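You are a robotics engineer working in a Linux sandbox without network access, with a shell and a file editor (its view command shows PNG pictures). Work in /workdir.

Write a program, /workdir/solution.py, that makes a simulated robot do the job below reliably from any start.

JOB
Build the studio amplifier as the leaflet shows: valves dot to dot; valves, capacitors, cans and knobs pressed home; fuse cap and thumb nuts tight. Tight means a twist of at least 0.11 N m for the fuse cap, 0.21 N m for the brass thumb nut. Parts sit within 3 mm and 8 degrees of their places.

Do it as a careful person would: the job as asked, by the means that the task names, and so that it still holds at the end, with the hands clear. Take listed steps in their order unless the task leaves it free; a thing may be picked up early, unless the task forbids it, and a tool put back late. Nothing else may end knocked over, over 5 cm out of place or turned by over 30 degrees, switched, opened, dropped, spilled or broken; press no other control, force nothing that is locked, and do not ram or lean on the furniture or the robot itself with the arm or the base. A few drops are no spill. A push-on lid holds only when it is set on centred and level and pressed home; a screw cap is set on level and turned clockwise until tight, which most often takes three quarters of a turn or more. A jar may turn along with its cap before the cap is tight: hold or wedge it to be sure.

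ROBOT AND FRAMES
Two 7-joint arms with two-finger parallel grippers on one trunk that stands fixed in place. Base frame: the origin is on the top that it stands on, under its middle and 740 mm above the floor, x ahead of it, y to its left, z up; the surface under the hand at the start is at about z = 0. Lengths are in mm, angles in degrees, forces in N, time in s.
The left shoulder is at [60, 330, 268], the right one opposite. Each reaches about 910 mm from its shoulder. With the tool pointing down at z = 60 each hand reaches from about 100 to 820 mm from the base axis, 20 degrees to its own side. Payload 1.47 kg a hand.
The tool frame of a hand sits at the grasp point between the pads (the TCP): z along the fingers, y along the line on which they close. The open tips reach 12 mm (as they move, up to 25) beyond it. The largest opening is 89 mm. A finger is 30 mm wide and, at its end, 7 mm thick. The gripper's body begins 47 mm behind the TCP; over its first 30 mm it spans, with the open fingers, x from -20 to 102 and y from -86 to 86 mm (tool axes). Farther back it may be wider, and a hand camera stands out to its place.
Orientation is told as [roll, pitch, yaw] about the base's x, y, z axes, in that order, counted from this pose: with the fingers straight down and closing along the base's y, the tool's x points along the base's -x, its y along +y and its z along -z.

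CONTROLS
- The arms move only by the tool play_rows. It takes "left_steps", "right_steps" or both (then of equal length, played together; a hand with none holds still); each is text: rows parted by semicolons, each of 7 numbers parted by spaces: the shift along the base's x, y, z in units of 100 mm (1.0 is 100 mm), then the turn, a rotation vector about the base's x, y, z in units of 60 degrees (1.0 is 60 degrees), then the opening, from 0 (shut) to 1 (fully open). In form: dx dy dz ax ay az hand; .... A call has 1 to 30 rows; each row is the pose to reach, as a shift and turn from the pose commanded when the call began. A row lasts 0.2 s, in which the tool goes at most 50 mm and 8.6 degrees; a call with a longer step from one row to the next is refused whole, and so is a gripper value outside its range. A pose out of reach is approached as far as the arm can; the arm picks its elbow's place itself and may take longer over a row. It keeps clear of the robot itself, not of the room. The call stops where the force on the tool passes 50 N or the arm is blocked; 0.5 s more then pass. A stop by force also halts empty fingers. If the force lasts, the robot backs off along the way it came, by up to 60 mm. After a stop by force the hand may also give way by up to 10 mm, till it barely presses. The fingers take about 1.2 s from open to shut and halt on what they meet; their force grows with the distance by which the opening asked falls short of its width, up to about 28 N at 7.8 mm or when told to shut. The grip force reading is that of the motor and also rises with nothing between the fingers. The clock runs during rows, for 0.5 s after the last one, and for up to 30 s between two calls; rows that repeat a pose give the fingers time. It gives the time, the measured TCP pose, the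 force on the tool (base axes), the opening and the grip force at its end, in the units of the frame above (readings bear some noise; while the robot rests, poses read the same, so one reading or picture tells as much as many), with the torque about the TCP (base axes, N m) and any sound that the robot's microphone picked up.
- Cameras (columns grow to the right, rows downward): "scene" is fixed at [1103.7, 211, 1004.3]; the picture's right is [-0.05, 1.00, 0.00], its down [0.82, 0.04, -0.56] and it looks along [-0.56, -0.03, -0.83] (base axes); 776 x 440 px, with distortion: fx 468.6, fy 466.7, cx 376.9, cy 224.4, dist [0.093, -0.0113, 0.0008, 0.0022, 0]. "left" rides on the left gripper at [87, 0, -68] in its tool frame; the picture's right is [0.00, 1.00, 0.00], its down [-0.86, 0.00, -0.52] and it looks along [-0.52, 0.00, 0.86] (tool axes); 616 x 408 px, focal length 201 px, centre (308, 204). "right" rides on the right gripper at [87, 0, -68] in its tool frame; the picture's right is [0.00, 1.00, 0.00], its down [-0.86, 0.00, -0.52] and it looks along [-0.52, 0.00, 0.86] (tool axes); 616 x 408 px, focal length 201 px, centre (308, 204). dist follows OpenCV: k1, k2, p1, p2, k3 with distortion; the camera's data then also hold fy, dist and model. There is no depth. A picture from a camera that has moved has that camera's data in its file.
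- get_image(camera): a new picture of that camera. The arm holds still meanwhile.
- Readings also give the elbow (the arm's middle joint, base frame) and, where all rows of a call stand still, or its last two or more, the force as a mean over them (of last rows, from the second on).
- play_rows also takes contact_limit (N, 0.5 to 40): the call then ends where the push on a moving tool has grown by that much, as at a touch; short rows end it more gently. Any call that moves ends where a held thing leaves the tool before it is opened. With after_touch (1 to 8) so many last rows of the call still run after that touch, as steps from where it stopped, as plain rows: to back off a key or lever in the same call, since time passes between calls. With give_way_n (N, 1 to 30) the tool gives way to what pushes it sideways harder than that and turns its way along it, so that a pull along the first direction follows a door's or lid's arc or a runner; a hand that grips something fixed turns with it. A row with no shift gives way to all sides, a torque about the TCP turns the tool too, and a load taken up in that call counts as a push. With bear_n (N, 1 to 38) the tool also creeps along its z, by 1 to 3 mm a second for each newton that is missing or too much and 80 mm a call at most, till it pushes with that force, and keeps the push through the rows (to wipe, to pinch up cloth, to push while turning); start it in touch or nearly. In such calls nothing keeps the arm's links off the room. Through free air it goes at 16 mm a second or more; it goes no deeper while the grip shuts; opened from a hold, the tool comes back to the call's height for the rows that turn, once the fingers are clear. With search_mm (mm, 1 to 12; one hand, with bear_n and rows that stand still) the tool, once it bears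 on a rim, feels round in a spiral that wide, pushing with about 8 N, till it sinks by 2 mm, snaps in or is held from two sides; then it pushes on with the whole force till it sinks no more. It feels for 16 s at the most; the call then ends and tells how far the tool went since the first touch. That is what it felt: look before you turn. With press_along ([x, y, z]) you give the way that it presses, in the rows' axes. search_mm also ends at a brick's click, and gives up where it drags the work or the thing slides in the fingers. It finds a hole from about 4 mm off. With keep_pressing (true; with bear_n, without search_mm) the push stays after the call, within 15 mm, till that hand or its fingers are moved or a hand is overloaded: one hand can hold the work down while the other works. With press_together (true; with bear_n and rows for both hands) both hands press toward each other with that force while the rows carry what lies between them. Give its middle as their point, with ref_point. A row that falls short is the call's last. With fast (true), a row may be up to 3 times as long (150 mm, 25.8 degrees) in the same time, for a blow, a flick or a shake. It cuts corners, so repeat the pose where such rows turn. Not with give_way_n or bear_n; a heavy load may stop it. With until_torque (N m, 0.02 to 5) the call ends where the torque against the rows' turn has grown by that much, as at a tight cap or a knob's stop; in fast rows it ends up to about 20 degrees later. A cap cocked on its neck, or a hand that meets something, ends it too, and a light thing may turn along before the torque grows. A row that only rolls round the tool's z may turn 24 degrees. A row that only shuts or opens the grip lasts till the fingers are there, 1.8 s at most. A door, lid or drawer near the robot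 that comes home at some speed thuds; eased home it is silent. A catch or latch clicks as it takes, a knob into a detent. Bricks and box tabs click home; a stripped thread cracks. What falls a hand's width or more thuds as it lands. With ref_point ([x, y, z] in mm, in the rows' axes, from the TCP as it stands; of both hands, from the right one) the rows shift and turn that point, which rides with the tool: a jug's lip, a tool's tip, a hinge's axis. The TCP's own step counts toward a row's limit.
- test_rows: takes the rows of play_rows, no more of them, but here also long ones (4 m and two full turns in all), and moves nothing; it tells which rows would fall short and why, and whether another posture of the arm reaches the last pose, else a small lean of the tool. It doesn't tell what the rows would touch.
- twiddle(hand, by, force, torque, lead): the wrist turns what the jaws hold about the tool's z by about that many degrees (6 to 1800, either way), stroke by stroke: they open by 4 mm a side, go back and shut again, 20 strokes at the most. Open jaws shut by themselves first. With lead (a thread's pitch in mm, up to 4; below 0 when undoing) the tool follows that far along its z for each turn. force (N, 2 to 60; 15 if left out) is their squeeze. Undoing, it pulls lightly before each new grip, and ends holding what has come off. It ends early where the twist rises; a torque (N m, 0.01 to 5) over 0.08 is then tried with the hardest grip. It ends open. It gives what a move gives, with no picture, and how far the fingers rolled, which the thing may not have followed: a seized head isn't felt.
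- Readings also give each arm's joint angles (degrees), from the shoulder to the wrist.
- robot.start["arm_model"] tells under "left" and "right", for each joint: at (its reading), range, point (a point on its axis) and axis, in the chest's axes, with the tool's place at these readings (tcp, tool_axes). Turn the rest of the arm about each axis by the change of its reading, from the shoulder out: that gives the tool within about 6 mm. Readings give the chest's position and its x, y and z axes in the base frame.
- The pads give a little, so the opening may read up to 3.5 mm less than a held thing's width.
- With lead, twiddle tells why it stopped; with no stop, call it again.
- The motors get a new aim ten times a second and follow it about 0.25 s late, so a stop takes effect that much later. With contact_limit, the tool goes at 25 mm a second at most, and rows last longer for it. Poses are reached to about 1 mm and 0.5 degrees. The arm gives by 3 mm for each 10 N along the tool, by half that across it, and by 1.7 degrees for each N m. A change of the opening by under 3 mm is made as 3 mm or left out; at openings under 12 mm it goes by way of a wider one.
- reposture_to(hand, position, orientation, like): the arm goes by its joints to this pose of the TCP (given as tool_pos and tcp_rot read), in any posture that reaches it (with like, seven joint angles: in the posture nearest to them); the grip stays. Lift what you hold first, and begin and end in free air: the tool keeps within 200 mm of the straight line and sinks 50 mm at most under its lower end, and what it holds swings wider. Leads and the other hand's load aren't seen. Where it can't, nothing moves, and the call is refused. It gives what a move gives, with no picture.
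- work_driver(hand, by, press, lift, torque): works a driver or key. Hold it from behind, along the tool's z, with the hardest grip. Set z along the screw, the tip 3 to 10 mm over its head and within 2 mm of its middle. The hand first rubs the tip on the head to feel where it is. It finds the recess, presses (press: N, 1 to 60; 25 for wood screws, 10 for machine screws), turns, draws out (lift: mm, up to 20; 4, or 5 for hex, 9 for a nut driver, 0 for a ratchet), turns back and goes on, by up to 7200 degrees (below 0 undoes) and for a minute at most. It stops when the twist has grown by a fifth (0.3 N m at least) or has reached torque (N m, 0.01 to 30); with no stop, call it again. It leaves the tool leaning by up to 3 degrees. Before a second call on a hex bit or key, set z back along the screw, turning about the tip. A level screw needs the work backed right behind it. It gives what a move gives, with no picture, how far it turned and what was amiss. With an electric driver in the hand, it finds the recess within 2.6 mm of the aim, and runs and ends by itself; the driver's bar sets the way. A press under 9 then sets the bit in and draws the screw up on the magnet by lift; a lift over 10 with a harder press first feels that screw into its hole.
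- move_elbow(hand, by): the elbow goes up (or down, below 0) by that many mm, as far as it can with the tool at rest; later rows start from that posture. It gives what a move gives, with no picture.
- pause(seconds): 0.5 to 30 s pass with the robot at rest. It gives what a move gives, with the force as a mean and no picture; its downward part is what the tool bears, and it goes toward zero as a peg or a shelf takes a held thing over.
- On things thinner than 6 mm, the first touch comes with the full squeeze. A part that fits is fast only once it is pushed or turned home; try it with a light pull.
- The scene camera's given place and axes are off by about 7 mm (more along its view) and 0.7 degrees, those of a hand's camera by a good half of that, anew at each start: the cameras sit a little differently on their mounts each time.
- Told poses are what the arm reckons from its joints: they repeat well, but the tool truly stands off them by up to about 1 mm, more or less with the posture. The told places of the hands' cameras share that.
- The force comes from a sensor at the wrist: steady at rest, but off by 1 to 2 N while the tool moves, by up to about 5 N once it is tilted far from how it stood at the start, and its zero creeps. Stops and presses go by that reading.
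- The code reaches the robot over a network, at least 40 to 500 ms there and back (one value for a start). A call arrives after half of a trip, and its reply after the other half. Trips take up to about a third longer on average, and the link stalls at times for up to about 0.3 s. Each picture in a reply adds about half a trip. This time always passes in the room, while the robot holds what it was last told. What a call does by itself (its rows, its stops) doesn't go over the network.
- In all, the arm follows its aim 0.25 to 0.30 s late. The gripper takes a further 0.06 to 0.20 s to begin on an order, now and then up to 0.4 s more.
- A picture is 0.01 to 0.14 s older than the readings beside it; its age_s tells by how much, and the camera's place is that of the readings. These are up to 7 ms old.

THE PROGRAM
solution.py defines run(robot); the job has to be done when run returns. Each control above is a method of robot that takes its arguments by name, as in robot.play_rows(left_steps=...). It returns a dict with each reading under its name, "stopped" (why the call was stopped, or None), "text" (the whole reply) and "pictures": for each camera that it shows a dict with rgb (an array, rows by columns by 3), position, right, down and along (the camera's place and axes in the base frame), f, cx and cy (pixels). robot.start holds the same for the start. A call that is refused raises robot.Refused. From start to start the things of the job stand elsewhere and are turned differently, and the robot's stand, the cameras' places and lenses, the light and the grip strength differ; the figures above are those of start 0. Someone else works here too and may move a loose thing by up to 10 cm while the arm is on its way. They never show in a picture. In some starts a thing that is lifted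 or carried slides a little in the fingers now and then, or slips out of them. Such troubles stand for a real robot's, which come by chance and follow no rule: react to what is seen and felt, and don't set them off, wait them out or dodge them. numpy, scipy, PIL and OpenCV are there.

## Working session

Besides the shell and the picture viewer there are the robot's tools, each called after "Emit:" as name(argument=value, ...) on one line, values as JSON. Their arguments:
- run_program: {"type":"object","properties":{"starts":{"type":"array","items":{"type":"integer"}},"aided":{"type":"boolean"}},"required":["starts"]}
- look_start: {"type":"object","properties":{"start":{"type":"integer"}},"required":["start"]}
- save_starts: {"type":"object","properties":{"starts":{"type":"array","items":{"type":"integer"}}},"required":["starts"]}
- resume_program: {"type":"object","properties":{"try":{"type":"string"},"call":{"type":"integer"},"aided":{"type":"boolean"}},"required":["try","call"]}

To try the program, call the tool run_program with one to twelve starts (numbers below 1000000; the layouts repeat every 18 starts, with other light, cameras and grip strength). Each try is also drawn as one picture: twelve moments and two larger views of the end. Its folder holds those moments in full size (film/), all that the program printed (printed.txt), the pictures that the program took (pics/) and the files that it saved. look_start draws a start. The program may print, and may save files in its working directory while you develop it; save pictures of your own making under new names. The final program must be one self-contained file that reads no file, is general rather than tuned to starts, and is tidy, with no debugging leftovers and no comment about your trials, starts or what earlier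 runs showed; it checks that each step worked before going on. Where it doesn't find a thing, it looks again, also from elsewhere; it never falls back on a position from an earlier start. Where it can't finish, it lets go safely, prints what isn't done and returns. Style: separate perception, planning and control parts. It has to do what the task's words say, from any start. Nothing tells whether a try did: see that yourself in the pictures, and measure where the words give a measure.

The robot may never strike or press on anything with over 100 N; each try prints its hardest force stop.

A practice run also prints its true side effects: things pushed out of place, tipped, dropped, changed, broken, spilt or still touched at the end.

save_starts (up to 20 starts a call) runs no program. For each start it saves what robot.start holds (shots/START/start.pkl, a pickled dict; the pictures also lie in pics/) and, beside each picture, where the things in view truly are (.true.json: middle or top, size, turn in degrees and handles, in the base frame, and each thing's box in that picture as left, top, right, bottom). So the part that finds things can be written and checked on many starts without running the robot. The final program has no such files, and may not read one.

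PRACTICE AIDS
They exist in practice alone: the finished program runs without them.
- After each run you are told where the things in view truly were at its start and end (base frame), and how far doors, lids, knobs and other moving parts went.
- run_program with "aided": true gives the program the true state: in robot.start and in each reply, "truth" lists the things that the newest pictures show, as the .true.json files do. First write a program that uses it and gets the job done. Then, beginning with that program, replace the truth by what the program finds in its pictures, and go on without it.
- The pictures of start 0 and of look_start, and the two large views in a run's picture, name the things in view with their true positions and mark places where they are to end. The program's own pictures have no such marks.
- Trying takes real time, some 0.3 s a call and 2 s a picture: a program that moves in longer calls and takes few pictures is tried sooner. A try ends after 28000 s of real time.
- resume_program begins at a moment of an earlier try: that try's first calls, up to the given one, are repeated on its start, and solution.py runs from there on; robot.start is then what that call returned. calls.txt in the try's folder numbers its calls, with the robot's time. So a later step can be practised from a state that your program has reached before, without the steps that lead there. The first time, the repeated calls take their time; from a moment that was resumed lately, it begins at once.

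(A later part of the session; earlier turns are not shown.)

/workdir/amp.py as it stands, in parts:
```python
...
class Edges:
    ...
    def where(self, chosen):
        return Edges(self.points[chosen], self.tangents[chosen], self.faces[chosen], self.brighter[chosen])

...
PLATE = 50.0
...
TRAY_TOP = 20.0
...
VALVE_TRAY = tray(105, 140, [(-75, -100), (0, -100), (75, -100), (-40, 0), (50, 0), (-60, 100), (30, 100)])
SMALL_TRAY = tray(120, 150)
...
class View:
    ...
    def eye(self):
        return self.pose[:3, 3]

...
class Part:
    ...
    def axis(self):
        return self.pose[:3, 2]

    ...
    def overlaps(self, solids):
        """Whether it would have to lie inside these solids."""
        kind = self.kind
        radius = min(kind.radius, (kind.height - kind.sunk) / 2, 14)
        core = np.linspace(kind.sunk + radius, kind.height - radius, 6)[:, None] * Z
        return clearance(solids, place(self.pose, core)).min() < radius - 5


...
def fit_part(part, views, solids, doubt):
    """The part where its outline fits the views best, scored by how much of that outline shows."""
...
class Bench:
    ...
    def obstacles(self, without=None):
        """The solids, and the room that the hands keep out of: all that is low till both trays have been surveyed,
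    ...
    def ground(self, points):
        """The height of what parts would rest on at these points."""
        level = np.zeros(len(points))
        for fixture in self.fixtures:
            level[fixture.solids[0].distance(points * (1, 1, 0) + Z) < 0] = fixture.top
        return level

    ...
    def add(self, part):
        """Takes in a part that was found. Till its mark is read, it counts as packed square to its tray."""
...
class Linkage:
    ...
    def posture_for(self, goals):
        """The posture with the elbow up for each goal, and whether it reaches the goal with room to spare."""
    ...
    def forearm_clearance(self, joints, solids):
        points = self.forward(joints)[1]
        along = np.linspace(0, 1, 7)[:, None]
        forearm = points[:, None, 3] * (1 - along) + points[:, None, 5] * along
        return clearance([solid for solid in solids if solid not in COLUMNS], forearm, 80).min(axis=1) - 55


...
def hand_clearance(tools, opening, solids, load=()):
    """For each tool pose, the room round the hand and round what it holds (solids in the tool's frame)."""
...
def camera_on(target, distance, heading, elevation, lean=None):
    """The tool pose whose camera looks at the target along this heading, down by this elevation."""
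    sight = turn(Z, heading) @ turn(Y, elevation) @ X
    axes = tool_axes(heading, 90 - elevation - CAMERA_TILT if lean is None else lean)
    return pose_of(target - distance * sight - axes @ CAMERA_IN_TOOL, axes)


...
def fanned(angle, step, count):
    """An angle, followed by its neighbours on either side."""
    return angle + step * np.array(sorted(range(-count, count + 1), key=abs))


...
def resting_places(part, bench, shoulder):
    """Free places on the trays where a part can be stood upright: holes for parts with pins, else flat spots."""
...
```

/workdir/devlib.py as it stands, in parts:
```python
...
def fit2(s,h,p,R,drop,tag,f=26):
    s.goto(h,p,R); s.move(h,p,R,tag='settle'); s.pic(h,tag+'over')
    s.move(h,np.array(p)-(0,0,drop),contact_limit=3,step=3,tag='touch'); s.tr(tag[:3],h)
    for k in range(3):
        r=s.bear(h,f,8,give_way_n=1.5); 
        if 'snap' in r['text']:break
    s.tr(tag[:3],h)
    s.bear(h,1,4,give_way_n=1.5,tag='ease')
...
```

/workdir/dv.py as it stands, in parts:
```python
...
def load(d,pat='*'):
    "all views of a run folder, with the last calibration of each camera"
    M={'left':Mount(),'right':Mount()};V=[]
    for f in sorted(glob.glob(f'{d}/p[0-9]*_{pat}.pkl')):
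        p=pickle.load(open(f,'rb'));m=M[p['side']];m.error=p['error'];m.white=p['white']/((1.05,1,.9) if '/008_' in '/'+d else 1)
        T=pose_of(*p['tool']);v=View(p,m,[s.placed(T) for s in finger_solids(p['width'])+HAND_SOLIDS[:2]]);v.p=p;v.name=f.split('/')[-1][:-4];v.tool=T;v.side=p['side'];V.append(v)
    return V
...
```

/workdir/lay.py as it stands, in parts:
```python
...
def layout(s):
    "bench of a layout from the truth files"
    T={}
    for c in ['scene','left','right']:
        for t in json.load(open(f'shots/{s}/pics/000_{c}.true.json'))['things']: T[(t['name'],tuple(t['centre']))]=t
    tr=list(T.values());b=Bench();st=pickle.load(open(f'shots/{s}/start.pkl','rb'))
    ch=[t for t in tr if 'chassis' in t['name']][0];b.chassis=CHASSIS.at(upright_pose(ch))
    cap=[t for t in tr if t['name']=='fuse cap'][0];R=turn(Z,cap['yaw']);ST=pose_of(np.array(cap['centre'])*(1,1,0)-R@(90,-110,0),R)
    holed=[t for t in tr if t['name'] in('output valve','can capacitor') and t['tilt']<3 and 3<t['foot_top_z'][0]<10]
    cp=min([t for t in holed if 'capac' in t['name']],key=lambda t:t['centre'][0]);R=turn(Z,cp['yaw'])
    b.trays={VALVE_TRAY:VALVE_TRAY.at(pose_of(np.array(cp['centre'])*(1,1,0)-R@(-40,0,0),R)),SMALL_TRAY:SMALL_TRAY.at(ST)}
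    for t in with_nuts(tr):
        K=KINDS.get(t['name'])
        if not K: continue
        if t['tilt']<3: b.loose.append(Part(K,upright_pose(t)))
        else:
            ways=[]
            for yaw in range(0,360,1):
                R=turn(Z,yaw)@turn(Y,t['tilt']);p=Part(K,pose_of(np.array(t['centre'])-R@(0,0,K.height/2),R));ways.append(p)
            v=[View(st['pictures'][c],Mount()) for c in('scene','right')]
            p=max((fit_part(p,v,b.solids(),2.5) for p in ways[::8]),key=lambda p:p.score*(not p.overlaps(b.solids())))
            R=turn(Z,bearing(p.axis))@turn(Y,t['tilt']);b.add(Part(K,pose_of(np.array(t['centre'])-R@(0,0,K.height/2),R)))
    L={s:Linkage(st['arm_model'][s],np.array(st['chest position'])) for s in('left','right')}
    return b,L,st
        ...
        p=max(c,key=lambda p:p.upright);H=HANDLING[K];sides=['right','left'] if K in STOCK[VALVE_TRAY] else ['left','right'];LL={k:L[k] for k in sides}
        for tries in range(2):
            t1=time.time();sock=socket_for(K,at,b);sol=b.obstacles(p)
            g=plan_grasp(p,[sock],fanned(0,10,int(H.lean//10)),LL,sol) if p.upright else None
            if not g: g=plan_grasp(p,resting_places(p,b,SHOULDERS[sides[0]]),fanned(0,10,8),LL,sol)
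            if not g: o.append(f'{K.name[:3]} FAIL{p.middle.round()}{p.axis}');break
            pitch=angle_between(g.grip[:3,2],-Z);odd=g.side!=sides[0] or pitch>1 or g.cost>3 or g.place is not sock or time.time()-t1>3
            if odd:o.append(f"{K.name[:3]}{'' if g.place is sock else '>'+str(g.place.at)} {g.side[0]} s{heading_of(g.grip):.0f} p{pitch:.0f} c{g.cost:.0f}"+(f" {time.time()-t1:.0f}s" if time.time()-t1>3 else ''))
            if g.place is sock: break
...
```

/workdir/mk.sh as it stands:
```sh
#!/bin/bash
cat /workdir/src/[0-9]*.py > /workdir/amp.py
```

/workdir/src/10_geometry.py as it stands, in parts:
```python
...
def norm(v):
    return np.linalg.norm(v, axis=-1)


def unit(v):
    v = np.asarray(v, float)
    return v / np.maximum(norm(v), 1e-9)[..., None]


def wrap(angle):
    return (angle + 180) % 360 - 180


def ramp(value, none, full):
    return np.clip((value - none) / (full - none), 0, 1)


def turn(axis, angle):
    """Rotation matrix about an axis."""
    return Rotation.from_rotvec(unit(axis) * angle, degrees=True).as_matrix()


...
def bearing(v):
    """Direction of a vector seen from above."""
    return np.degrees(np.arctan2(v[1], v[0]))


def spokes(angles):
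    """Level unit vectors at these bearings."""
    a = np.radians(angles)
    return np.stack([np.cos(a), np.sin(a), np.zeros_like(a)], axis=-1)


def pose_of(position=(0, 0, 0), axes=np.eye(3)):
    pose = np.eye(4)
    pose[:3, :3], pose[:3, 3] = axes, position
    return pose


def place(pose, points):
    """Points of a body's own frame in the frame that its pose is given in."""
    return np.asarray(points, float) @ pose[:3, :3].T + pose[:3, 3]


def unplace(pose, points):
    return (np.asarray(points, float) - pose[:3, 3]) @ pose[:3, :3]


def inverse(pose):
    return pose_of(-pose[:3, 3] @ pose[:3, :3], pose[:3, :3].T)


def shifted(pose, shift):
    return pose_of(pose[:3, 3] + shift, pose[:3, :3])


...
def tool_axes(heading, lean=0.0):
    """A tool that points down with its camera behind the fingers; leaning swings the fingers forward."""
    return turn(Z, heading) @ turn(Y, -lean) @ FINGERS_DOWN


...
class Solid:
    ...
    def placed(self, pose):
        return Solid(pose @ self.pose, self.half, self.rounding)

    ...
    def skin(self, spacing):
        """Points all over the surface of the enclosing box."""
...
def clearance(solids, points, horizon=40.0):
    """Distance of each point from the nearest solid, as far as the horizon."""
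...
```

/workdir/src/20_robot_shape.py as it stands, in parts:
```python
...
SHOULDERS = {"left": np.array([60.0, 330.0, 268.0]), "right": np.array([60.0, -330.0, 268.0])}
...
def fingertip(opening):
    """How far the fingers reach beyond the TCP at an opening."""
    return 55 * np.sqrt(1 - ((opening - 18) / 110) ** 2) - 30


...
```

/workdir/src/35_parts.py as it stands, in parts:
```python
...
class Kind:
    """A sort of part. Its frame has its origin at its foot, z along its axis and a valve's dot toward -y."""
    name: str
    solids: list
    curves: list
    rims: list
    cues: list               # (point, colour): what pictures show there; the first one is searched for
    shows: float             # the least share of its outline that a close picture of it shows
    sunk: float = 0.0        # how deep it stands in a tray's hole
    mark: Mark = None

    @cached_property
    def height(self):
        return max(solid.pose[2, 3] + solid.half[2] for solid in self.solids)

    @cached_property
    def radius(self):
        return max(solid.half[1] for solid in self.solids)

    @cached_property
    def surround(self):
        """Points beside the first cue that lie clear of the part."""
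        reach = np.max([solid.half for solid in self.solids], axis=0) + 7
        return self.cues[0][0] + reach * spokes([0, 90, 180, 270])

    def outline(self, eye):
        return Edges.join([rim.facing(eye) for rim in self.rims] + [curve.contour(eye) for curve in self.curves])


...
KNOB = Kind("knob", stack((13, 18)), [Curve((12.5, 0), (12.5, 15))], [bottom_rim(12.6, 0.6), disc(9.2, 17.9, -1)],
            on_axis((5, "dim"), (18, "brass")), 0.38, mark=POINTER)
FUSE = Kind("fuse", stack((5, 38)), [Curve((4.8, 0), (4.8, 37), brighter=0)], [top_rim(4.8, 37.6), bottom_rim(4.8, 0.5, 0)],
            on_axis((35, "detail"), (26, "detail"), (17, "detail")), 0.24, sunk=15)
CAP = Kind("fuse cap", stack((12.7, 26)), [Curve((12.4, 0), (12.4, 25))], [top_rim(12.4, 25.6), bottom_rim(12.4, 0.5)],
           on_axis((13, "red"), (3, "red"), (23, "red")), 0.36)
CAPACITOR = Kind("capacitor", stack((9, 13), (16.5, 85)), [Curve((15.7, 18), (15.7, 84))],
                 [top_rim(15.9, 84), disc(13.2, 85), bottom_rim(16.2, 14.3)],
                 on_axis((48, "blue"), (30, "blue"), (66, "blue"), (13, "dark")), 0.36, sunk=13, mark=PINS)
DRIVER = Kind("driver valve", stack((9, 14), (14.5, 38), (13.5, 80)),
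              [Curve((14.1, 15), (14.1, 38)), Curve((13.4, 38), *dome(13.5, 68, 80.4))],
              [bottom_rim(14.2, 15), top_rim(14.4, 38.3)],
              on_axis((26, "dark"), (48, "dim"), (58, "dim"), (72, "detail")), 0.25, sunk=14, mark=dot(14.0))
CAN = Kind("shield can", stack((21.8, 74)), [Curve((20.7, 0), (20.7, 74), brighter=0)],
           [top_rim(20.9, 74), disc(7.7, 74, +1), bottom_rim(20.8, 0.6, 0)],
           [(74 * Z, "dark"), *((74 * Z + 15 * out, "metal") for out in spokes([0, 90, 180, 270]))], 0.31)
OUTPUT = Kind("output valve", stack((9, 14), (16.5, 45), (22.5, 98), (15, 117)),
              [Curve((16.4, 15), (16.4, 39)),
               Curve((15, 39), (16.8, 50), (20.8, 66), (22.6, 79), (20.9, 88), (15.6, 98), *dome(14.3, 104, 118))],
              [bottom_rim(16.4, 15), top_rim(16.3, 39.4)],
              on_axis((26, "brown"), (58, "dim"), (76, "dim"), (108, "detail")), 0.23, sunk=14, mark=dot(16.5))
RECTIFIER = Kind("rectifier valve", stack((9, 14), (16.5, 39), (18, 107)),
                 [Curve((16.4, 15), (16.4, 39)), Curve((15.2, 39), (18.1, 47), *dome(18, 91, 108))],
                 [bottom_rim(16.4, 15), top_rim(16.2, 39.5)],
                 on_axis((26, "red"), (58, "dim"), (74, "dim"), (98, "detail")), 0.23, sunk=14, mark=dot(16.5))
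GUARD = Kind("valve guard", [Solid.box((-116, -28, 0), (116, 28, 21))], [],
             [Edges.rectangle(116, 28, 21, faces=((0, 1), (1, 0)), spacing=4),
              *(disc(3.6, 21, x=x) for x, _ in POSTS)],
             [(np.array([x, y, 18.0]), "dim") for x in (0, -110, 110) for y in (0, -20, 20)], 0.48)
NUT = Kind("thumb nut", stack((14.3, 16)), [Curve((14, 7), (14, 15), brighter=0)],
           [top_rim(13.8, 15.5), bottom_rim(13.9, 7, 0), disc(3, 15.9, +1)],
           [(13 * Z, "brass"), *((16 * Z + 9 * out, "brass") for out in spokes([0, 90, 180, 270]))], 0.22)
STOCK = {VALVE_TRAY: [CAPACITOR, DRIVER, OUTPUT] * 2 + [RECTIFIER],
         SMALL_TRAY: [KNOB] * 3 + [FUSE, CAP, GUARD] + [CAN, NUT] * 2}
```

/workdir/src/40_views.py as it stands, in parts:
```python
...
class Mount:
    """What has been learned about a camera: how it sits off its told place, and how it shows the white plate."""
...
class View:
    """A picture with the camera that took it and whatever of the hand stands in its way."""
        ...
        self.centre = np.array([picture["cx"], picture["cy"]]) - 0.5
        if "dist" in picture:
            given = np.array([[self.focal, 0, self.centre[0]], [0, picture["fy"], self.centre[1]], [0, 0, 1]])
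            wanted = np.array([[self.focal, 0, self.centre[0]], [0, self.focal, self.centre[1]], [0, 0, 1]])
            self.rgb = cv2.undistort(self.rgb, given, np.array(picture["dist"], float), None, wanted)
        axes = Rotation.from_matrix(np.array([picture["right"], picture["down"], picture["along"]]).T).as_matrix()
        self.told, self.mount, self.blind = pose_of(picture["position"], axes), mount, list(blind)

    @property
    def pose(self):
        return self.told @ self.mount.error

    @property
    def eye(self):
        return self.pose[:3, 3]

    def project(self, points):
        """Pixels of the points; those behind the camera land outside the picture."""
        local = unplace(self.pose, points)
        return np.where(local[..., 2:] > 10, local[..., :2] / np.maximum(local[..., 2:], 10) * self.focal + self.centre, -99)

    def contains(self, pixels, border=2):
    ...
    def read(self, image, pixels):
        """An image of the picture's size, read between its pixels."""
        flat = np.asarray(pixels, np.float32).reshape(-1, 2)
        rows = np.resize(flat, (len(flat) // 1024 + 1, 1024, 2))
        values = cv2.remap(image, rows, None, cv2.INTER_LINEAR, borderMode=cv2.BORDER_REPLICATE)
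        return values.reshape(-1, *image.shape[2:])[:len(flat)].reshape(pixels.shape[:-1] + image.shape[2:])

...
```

View /workdir/v/a.png

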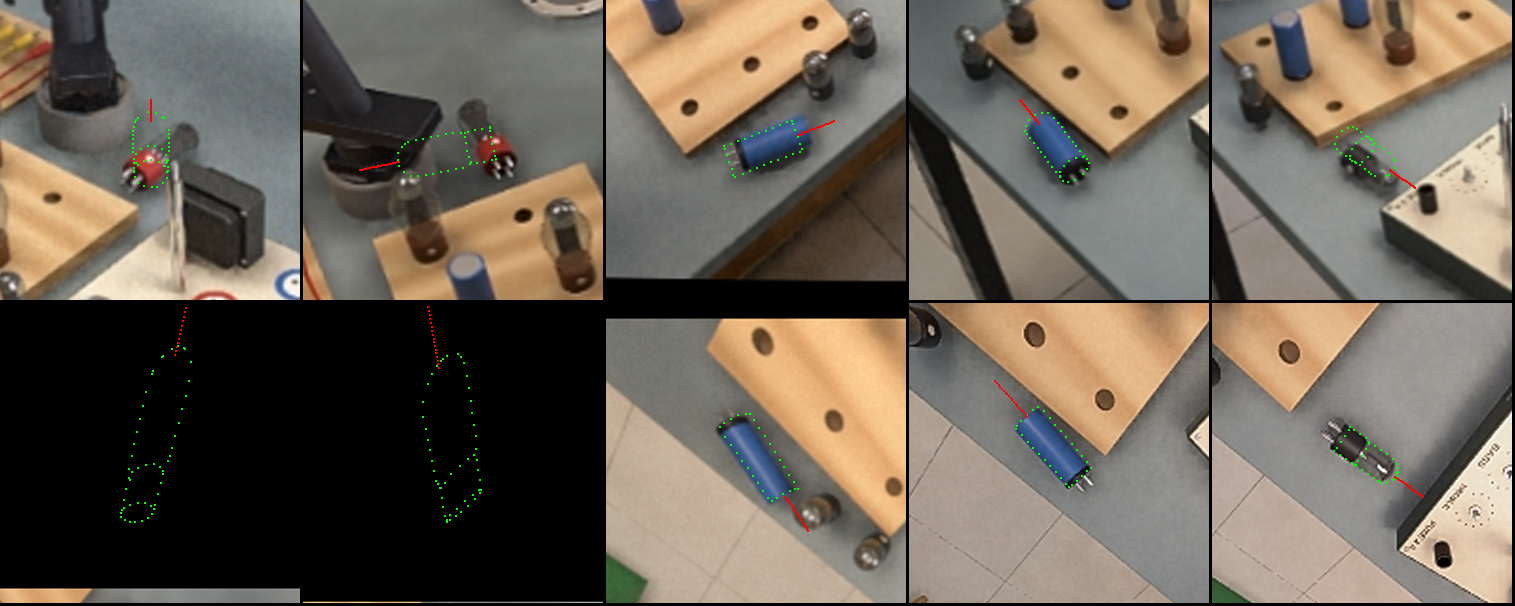

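```bash
cd /workdir; cat > src/65_grasps.py <<'E'
# ======================================================================================================================
# Planning: grasps and places
# ======================================================================================================================

SPINS = np.arange(0, 360, 10)
ANY_WAY, EITHER_WAY, ONE_WAY = tuple(SPINS), (0, 180), (0,)
STANDOFF = 85.0


@dataclass
class Handling:
    """How a kind of part is held and put in. The last three are heights of its foot over the chassis."""
    hold: float              # the height on the part at which the pads take it
    inset: float             # how far the fingertips reach past that point
    lean: int                # how far the tool may lean while it puts the part in
    turns: tuple             # the ways round in which it fits
    clear: float             # nothing of its socket is higher than this
    strands: float           # where it stops if it misses the socket
    seat: float              # where it is let go


HANDLING = {KNOB: Handling(12, 8, 30, ONE_WAY, 66, 66, 53),
            FUSE: Handling(32, 7, 30, ANY_WAY, 77, 77, 59),
            CAP: Handling(17, 9, 30, ANY_WAY, 90, 77, 73),
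            CAPACITOR: Handling(68, 16, 0, EITHER_WAY, 50, 50, 37),
            DRIVER: Handling(57, 16, 0, ONE_WAY, 59, 50, 36),
            CAN: Handling(56, 16, 20, EITHER_WAY, 116, 59, 50),
            OUTPUT: Handling(79, 19, 0, ONE_WAY, 50, 50, 36),
            RECTIFIER: Handling(75, 17, 0, ONE_WAY, 50, 50, 36),
            GUARD: Handling(13, 7.5, 20, EITHER_WAY, 170, 164, 153),
            NUT: Handling(11, 6, 20, ANY_WAY, 183, 183, 178)}


@dataclass
class Place:
    """Where a part is to be put, in the frame of a fixture, with heights of its foot as in Handling."""
    fixture: Fixture
    at: tuple
    turns: tuple
    clear: float
    strands: float
    seat: float
    axes: np.ndarray = field(default_factory=lambda: np.eye(3))

    def pose(self, height, angle=0):
        return self.fixture.pose @ pose_of((*self.at, height), turn(Z, angle) @ self.axes)


@dataclass
class Grasp:
    side: str
    grip: np.ndarray         # the tool's pose in the part's frame
    opening: float
    place: Place
    cost: float


def grip_on(kind, spin, pitch=0, retreat=0.0, lower=0.0):
    handling, axes = HANDLING[kind], tool_axes(spin, pitch)
    return pose_of((handling.hold - lower) * Z - (fingertip(kind.width) - handling.inset + retreat) * axes[:, 2], axes)


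def backed(tools, distance):
    """Tool poses moved as nearly upward as they can go without the pads touching what lies between them."""
    tools = np.array(tools)
    closing = tools[..., :3, 1]
    tools[..., :3, 3] += distance * unit(Z - closing[..., 2:] * closing)
    return tools


def tightness(linkage, tools, width, slack, solids):
    """How tight it is to come down to each tool pose and move the fingers there; infinite where it can't be done."""
    joints, fine = linkage.posture_for(np.concatenate([tools, backed(tools, STANDOFF)]))
    fine = fine.reshape(2, -1).all(axis=0) & (linkage.forearm_clearance(joints[:len(tools)], solids) > 5)
    room = np.full(len(tools), 10.0)
    for opening, rise in [(width, 0), *product([width + slack], (0, 9, 35, 65))]:
        if fine.any():
            found = hand_clearance(backed(tools[fine], rise), opening, solids)
            room[fine] = np.minimum(room[fine], found if rise else 10)
            fine[fine] = found >= (2.5 if rise else 1.2)
    return np.where(fine, (10 - room) ** 2 / 6, np.inf)


def turning(starts, ends):
    """A small cost for each turn of the hand from one pose to another."""
    return abs(wrap(bearing(ends[..., :3, 1].T) - bearing(starts[..., :3, 1].T))).T / 120


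def picking_costs(part, linkage, solids, pitch, lower, slack):
    """Grips from all sides of a part, as deep as the ground allows, and how hard it is to take it by each."""
    kind, slant = part.kind, np.radians(pitch)
    cost = np.zeros(len(SPINS))
    if kind is GUARD:
        cost[SPINS % 180 != 0] = np.inf
    elif kind.mark and kind.mark.normal[2] == 0 and part.upright:
        cost = 6 * ramp(abs(wrap(SPINS - 90)), 20, 70) ** 2          # keeps the dot in the camera's sight
    picks = part.pose @ np.array([grip_on(kind, spin, pitch) for spin in SPINS])
    roll = abs(picks[:, 2, 1])
    cost += np.where((picks[:, 2, 2] < -0.3) & (roll < (0.5 if part.axis[2] > 0.5 else 0.08)), 30 * roll, np.inf)
    usable = np.isfinite(cost)
    for retreat in np.arange(0, HANDLING[kind].inset + 7.5 * abs(np.sin(slant)) - 3.5 * abs(np.cos(slant)), 2.0):
        grips = np.array([grip_on(kind, spin, pitch, retreat, lower) for spin in SPINS])
        total = cost + retreat / 8
        if usable.any():
            total[usable] += tightness(linkage, part.pose @ grips[usable], kind.width, slack, solids)
        if np.isfinite(total).any() or not usable.any():
            break
    return grips, total


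def plan_grasp(part, places, pitches, linkages, solids, lowerings=(0,)):
    """The easiest grasp by which the part can be taken and put in one of the places, or None.
    The linkages are given by side, the preferred arm first."""
    ideal, best = 0 if part.axis[2] > 0.5 else 50, None
    choices = [(8 * rank + abs(abs(pitch) - ideal) / 3 + lower / 6 + (14 - slack) / 2, side, pitch, lower, slack)
               for (rank, side), pitch, lower, slack in product(enumerate(linkages), pitches, lowerings, (14, 7))]
    for prior, side, pitch, lower, slack in sorted(choices):
        if not places or best and prior >= best.cost:
            break
        grips, cost = picking_costs(part, linkages[side], solids, pitch, lower, slack)
        for spot in places:
            if prior + cost.min() + 1 >= (best.cost if best else np.inf):
                break
            seats = spot.pose(spot.seat) @ grips
            ends = (np.arange(len(SPINS))[:, None] + np.array(spot.turns) // 10) % len(SPINS)
            seat_cost = tightness(linkages[side], seats, part.kind.width, 9, solids)[ends]
            total = prior + cost + (seat_cost + turning((part.pose @ grips)[:, None], seats[ends])).min(axis=1)
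            if total.min() < (best.cost if best else np.inf):
                best = Grasp(side, grips[total.argmin()], part.kind.width + slack, spot, total.min())
    return best


def has_room(kind, pose, solids, room):
    """Whether a part could rest at this pose with that much room beside it."""
    points = np.concatenate([solid.placed(shifted(pose, (room + 1) * Z)).skin(14) for solid in kind.solids])
    return clearance(solids, points).min() > room


def standing_places(part, bench, shoulder):
    """Free places on the trays where a part can be stood upright: holes for parts with pins, else flat spots."""
    if part.kind in STOCK[VALVE_TRAY]:
        tray, sunk, spots = bench.trays[VALVE_TRAY], part.kind.sunk, VALVE_TRAY.holes
    else:
        tray, sunk, spots = bench.trays[SMALL_TRAY], 0, product([0] if part.kind is GUARD else (-60, 0, 60), range(-110, 111, 44))
    turns = EITHER_WAY if part.kind is GUARD else ANY_WAY
    places = [Place(tray, at, turns, TRAY_TOP, TRAY_TOP, TRAY_TOP - sunk) for at in spots]
    free = [spot for spot in places if has_room(part.kind, spot.pose(TRAY_TOP), bench.solids(without=part), 14)]
    return sorted(free, key=lambda spot: abs(norm(spot.pose(0)[:2, 3] - shoulder[:2]) - 450))[:5]


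def lying_places(part, bench, linkage):
    """Clear places on or between the fixtures where a part can be laid down so that it is easy to stand up."""
    kind, tray, solids = part.kind, bench.trays[VALVE_TRAY], bench.obstacles(without=part)
    corners = np.concatenate([fixture.solids[0].skin(400) for fixture in bench.fixtures])
    hull = cv2.convexHull(unplace(tray.pose, corners)[:, :2].astype(np.float32))
    places = []
    for x, y, yaw in product(range(-90, 800, 30), range(-200, 200, 30), range(0, 360, 90)):
        ends = np.array([x, y, 0]) + np.outer(np.linspace(0, kind.height, 4), spokes(yaw))
        if min(cv2.pointPolygonTest(hull, tuple(end[:2]), True) for end in ends) > 5:
            levels = bench.ground(place(tray.pose, ends))
            if levels.min() == levels.max() < PLATE:
                places.append(Place(tray, (x, y), ONE_WAY, *[levels[0] + kind.radius] * 3, turn(Z, yaw) @ turn(Y, 90)))
    places.sort(key=lambda spot: norm(spot.pose(0)[:3, 3] - part.middle))
    places = [spot for spot in places[:400] if has_room(kind, spot.pose(spot.seat), solids, 18)]
    grip = grip_on(kind, 0, 50, HANDLING[kind].inset + 16 - kind.radius)
    cost = tightness(linkage, np.array([spot.pose(spot.seat) @ grip for spot in places]).reshape(-1, 4, 4), kind.width, 14, solids)
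    return [places[i] for i in np.argsort(cost, kind="stable")[:6] if np.isfinite(cost[i])]


def plan_move(part, socket, bench, linkages):
    """The grasp that takes a part to its socket, or else to a place from which that is easier; None if there is none."""
    solids, side, lean = bench.obstacles(without=part), next(iter(linkages)), HANDLING[part.kind].lean
    return (part.upright and plan_grasp(part, [socket], range(-lean, lean + 1, 10), linkages, solids)
            or plan_grasp(part, standing_places(part, bench, SHOULDERS[side]), range(-70, 71, 10), linkages, solids)
            or plan_grasp(part, lying_places(part, bench, linkages[side]), range(-135, 136, 15), linkages, solids,
                          np.arange(0, max(1, HANDLING[part.kind].hold - 28), 13)))


def plan_turn(linkage, tool, load, spot, solids):
    """Which way round to put a held part in a place, or None if no way leaves room for the hand."""
    seats = np.array([spot.pose(spot.seat + 2, angle) @ inverse(load.pose) for angle in spot.turns])
    cost = tightness(linkage, seats, load.kind.width, 7, solids) + turning(tool, seats)
    return spot.turns[int(cost.argmin())] if np.isfinite(cost.min()) else None


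def plan_strokes(linkage, centre, opening, solids):
    """The headings between which a hand that points down at this place can turn furthest, the larger one first."""
    tools = np.array([pose_of(centre, tool_axes(heading)) for heading in SPINS])
    joints, free = linkage.posture_for(tools)
    free &= (abs(joints[:, 6]) < 145) & (hand_clearance(backed(tools, 4), opening, solids) > 4)
    spans = [int(np.argmin(np.roll(free, -first))) for first in range(len(SPINS))]
    first = int(np.argmax(spans))
    return SPINS[first] + 10 * (spans[first] - 1), SPINS[first]


def rest_pose(side):
    outward = np.sign(SHOULDERS[side][1])
    return pose_of((470, outward * 620, 420), tool_axes(-outward * 30))


def showing_poses(side):
    """Poses high over the bench in which a hand points what it holds toward the other arm's side."""
    toward = -90 * np.sign(SHOULDERS[side][1])
    return [pose_of((x, -toward * 0.7, 450), tool_axes(toward * share, 55)) for x, share in product((470, 540, 400), (1, 0.8))]


def facing_poses(part):
    """Poses from which a hand's camera sees the foot of a part that the other hand shows."""
    return [camera_on(place(part.pose, 8 * Z), distance, angle, elevation, 90 - elevation - 12)
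            for distance, elevation, angle in product((135, 160), (0, 10), fanned(bearing(part.axis), 12, 1))]

E
python - <<'E'
p='/workdir/src/35_parts.py';s=open(p).read()
s=s.replace('''    @cached_property
    def surround''','''    @property
    def width(self):
        return 2 * self.radius

    @cached_property
    def surround''')
open(p,'w').write(s)
p='/workdir/lay.py';s=open(p).read()
i=s.index("            ways=[]");j=s.index("    L={s:Linkage")
s=s[:i]+'''            v=[View(st['pictures'][c],Mount()) for c in('scene','right')];ways=[]
            for yaw in range(0,360,8) if t['tilt']<80 else (t['yaw']-90,t['yaw']+90):
                R=turn(Z,yaw)@turn(Y,t['tilt']);ways.append(Part(K,pose_of(np.array(t['centre'])-R@(0,0,K.height/2),R)))
            known={(4,RECTIFIER):140,(12,RECTIFIER):140,(9,CAPACITOR):25,(13,CAPACITOR):-143,(16,DRIVER):40}.get((s,K))
            b.add(max(ways,key=lambda p:p.axis@spokes(known) if known else fit_part(p,v,b.solids(),2.5).score*(not p.overlaps(b.solids()))))
'''+s[j:]
s=s.replace('''            g=plan_grasp(p,[sock],fanned(0,10,int(H.lean//10)),LL,sol) if p.upright else None
            if not g: g=plan_grasp(p,resting_places(p,b,SHOULDERS[sides[0]]),fanned(0,10,8),LL,sol)
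''','''            g=plan_move(p,sock,b,LL)
''').replace('range(2):','range(3):').replace('H.width','K.width+9').replace("pitch>1 or g.cost>3","pitch>21 or g.cost>8").replace('''c{g.cost:.0f}"''','''c{g.cost:.0f} o{g.opening-K.width:.0f} b{bearing(p.axis):.0f}"''')
open(p,'w').write(s)
E
./mk.sh; export OMP_NUM_THREADS=1 OPENBLAS_NUM_THREADS=1; (python lay.py 0 1 2 3 4 5 6 7 8 > o1.txt 2>&1 &  python lay.py 9 10 11 12 13 14 15 16 17 > o2.txt 2>&1; wait); cat o1.txt o2.txt
```

```text
Traceback (most recent call last):
  File "/workdir/lay.py", line 34, in <module>
    t1=time.time();sock=socket_for(K,at,b);sol=b.obstacles(p)
                        ^^^^^^^^^^
NameError: name 'socket_for' is not defined
Traceback (most recent call last):
  File "/workdir/lay.py", line 34, in <module>
    t1=time.time();sock=socket_for(K,at,b);sol=b.obstacles(p)
                        ^^^^^^^^^^
NameError: name 'socket_for' is not defined
```

```bash
cd /workdir; ls; wc -l src/*.py; cat mk.sh; cat src/10_geometry.py src/20_robot_shape.py
```

```text
amp.py
ba.py
cam.py
det.py
detall.sh
devhook.py
devlib.py
dv.py
exp.py
fix004.pkl
geo.py
lay.py
lg.sh
mk.sh
mont.py
o1.txt
o2.txt
pics
plan18.py
prof.py
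runs
shots
solution.py
src
start0
t.py
tab.py
v
  192 src/10_geometry.py
   38 src/20_robot_shape.py
  107 src/30_kit.py
  151 src/35_parts.py
  268 src/40_views.py
  199 src/50_finding.py
   60 src/55_bench.py
  183 src/60_planning.py
  211 src/65_grasps.py
  108 src/70_control.py
 1517 total
#!/bin/bash
cat /workdir/src/[0-9]*.py > /workdir/amp.py
"""Builds the studio amplifier of the leaflet with two arms.

The file has five parts: geometry, the kit's dimensions, perception, planning and control, followed by the job itself.
Lengths are in mm and angles in degrees; a pose is a 4 x 4 matrix in the base frame unless something else is said.
"""
from dataclasses import dataclass, field, replace
from functools import cached_property, lru_cache
from itertools import product

import cv2
import numpy as np
from scipy import ndimage
from scipy.spatial.transform import Rotation

# ======================================================================================================================
# Geometry
# ======================================================================================================================

X, Y, Z = np.eye(3)
FINGERS_DOWN = np.diag([-1.0, 1.0, -1.0])


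def norm(v):
    return np.linalg.norm(v, axis=-1)


def unit(v):
    v = np.asarray(v, float)
    return v / np.maximum(norm(v), 1e-9)[..., None]


def wrap(angle):
    return (angle + 180) % 360 - 180


def ramp(value, none, full):
    return np.clip((value - none) / (full - none), 0, 1)


def turn(axis, angle):
    """Rotation matrix about an axis."""
    return Rotation.from_rotvec(unit(axis) * angle, degrees=True).as_matrix()


def rotation_vector(matrix):
    return Rotation.from_matrix(matrix).as_rotvec(degrees=True)


def angle_between(a, b):
    return np.degrees(np.arccos(np.clip(np.sum(unit(a) * unit(b), axis=-1), -1, 1)))


def bearing(v):
    """Direction of a vector seen from above."""
    return np.degrees(np.arctan2(v[1], v[0]))


def spokes(angles):
    """Level unit vectors at these bearings."""
    a = np.radians(angles)
    return np.stack([np.cos(a), np.sin(a), np.zeros_like(a)], axis=-1)


def pose_of(position=(0, 0, 0), axes=np.eye(3)):
    pose = np.eye(4)
    pose[:3, :3], pose[:3, 3] = axes, position
    return pose


def place(pose, points):
    """Points of a body's own frame in the frame that its pose is given in."""
    return np.asarray(points, float) @ pose[:3, :3].T + pose[:3, 3]


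def unplace(pose, points):
    return (np.asarray(points, float) - pose[:3, 3]) @ pose[:3, :3]


def inverse(pose):
    return pose_of(-pose[:3, 3] @ pose[:3, :3], pose[:3, :3].T)


def shifted(pose, shift):
    return pose_of(pose[:3, 3] + shift, pose[:3, :3])


def swung(pose, rotation, centre):
    """The pose turned about a point."""
    return pose_of(rotation @ (pose[:3, 3] - centre) + centre, rotation @ pose[:3, :3])


def spun(pose, angle):
    """The pose turned about its own z."""
    return pose @ pose_of(axes=turn(Z, angle))


def least_turn(a, b):
    """The smallest rotation that takes direction a to direction b."""
    axis = np.cross(a, b)
    if norm(axis) < 1e-9:
        axis = np.cross(a, X if abs(a[0]) < 0.9 else Y)
    return turn(axis, angle_between(a, b))


def tool_axes(heading, lean=0.0):
    """A tool that points down with its camera behind the fingers; leaning swings the fingers forward."""
    return turn(Z, heading) @ turn(Y, -lean) @ FINGERS_DOWN


def heading_of(tool):
    return bearing(tool[:3, 1]) - 90


@dataclass(eq=False)
class Solid:
    """An upright prism of its own frame with rounded sides: a box, or a cylinder if rounded all the way."""
    pose: np.ndarray
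    half: np.ndarray
    rounding: float = 0.0

    @staticmethod
    def box(low, high):
        low, high = np.array(low, float), np.array(high, float)
        return Solid(pose_of((low + high) / 2), (high - low) / 2)

    @staticmethod
    def cylinder(x, y, bottom, top, radius):
        return Solid(pose_of((x, y, (bottom + top) / 2)), np.array([radius, radius, (top - bottom) / 2]), radius)

    @staticmethod
    def rod(start, end, radius):
        pose = pose_of(start, least_turn(Z, end - start))
        return Solid.cylinder(0, 0, -radius, norm(end - start) + radius, radius).placed(pose)

    def placed(self, pose):
        return Solid(pose @ self.pose, self.half, self.rounding)

    def distance(self, points):
        """Signed distance from the surface, below zero inside."""
        q = np.abs(unplace(self.pose, points))
        a, b = q[..., 0] - (self.half[0] - self.rounding), q[..., 1] - (self.half[1] - self.rounding)
        side = np.hypot(np.maximum(a, 0), np.maximum(b, 0)) + np.minimum(np.maximum(a, b), 0) - self.rounding
        end = q[..., 2] - self.half[2]
        return np.hypot(np.maximum(side, 0), np.maximum(end, 0)) + np.minimum(np.maximum(side, end), 0)

    def entry(self, eye, points):
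        """At what share of the way from the eye to each point the solid begins; infinite if the line misses it."""
        origin = unplace(self.pose, eye)
        ray = unplace(self.pose, points) - origin
        ray = np.where(np.abs(ray) < 1e-9, 1e-9, ray)
        a, b = (-self.half - origin) / ray, (self.half - origin) / ray
        enter, leave = np.minimum(a, b).max(axis=-1), np.maximum(a, b).min(axis=-1)
        if self.rounding:
            square = ray[..., 0] ** 2 + ray[..., 1] ** 2
            middle = -(ray[..., :2] @ origin[:2]) / square
            reach = np.sqrt(np.maximum(middle ** 2 - (origin[:2] @ origin[:2] - self.rounding ** 2) / square, 0))
            enter, leave = np.maximum(enter, middle - reach), np.minimum(leave, middle + reach)
        return np.where((enter < leave) & (leave > 0), enter, np.inf)

    def skin(self, spacing):
        """Points all over the surface of the enclosing box."""
        ticks = [np.linspace(-h, h, int(np.ceil(2 * h / spacing)) + 1) for h in self.half]
        grid = np.stack(np.meshgrid(*ticks), axis=-1).reshape(-1, 3)
        grid = grid[np.isclose(np.abs(grid), self.half).any(axis=1)]
        if self.rounding:
            grid[:, :2] *= np.minimum(1, self.rounding / np.maximum(norm(grid[:, :2]), 1e-9))[:, None]
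        return place(self.pose, grid)


def clearance(solids, points, horizon=40.0):
    """Distance of each point from the nearest solid, as far as the horizon."""
    flat = points.reshape(-1, 3)
    least = np.full(len(flat), float(horizon))
    low, high = flat.min(axis=0, initial=np.inf), flat.max(axis=0, initial=-np.inf)
    for solid in solids:
        extent = np.abs(solid.pose[:3, :3]) @ solid.half + horizon
        if (solid.pose[:3, 3] + extent < low).any() or (solid.pose[:3, 3] - extent > high).any():
            continue
        near = np.flatnonzero(np.abs(flat[:, 2] - solid.pose[2, 3]) < extent[2])
        near = near[(np.abs(flat[near, :2] - solid.pose[:2, 3]) < extent[:2]).all(axis=1)]
        least[near] = np.minimum(least[near], solid.distance(flat[near]))
    return least.reshape(points.shape[:-1])


def free_range(solids, eye, points):
    """How far the eye sees toward each point before a solid begins."""
    share = np.full(points.shape[:-1], np.inf)
    for solid in solids:
        share = np.minimum(share, solid.entry(eye, points))
    return share * norm(points - eye)


# ======================================================================================================================
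# Dimensions: the robot
# ======================================================================================================================

FULL_OPENING = 88.8
CAMERA_IN_TOOL = np.array([87.3, 0.0, -68.0])
CAMERA_TILT = 31.1                                   # between the fingers and the hand camera's line of sight
SHOULDERS = {"left": np.array([60.0, 330.0, 268.0]), "right": np.array([60.0, -330.0, 268.0])}

MAST = [Solid.cylinder(-8, 0, 0, 100, 50),           # between the arms: foot, bracket and tube
        Solid.box((-140, -30, 85), (70, 31, 138)),
        Solid.cylinder(0, 0, 0, 700, 30).placed(pose_of((-10, 0, 130), turn(Y, -17)))]
COLUMNS = [Solid.cylinder(x, y, 0, 330, 68) for x, y, _ in SHOULDERS.values()]
BENCH = Solid.box((-1500, -1500, -100), (1500, 1500, 0))


def fingertip(opening):
    """How far the fingers reach beyond the TCP at an opening."""
    return 55 * np.sqrt(1 - ((opening - 18) / 110) ** 2) - 30


def finger_solids(opening):
    """The two fingers with their links, in the tool's frame."""
    tip, pad = fingertip(opening), opening / 2
    steps = [(15, 0, 7, tip - 12, tip), (15, 0, 12, tip - 37, tip - 12), (15, 3, 22, tip - 50, tip - 37),
             (19, 8, 41, -77, tip - 50)]
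    return [Solid.box((-x, min(s * (pad + a), s * (pad + b)), low), (x, max(s * (pad + a), s * (pad + b)), high))
            for x, a, b, low, high in steps for s in (-1, 1)]


HAND_SOLIDS = [Solid.box((-20, -50, -77), (20, 50, -47)),        # palm
               Solid.box((-33, -54, -150), (33, 54, -72)),       # housing
               Solid.box((-62, -21, -135), (-33, 21, -82)),      # the box on its front
               Solid.box((66, -26, -100), (104, 26, -47)),       # camera
               Solid.box((33, -15, -150), (95, 15, -90)),        # the camera's stalk
               Solid.cylinder(0, 0, -280, -150, 52)]             # wrist
```

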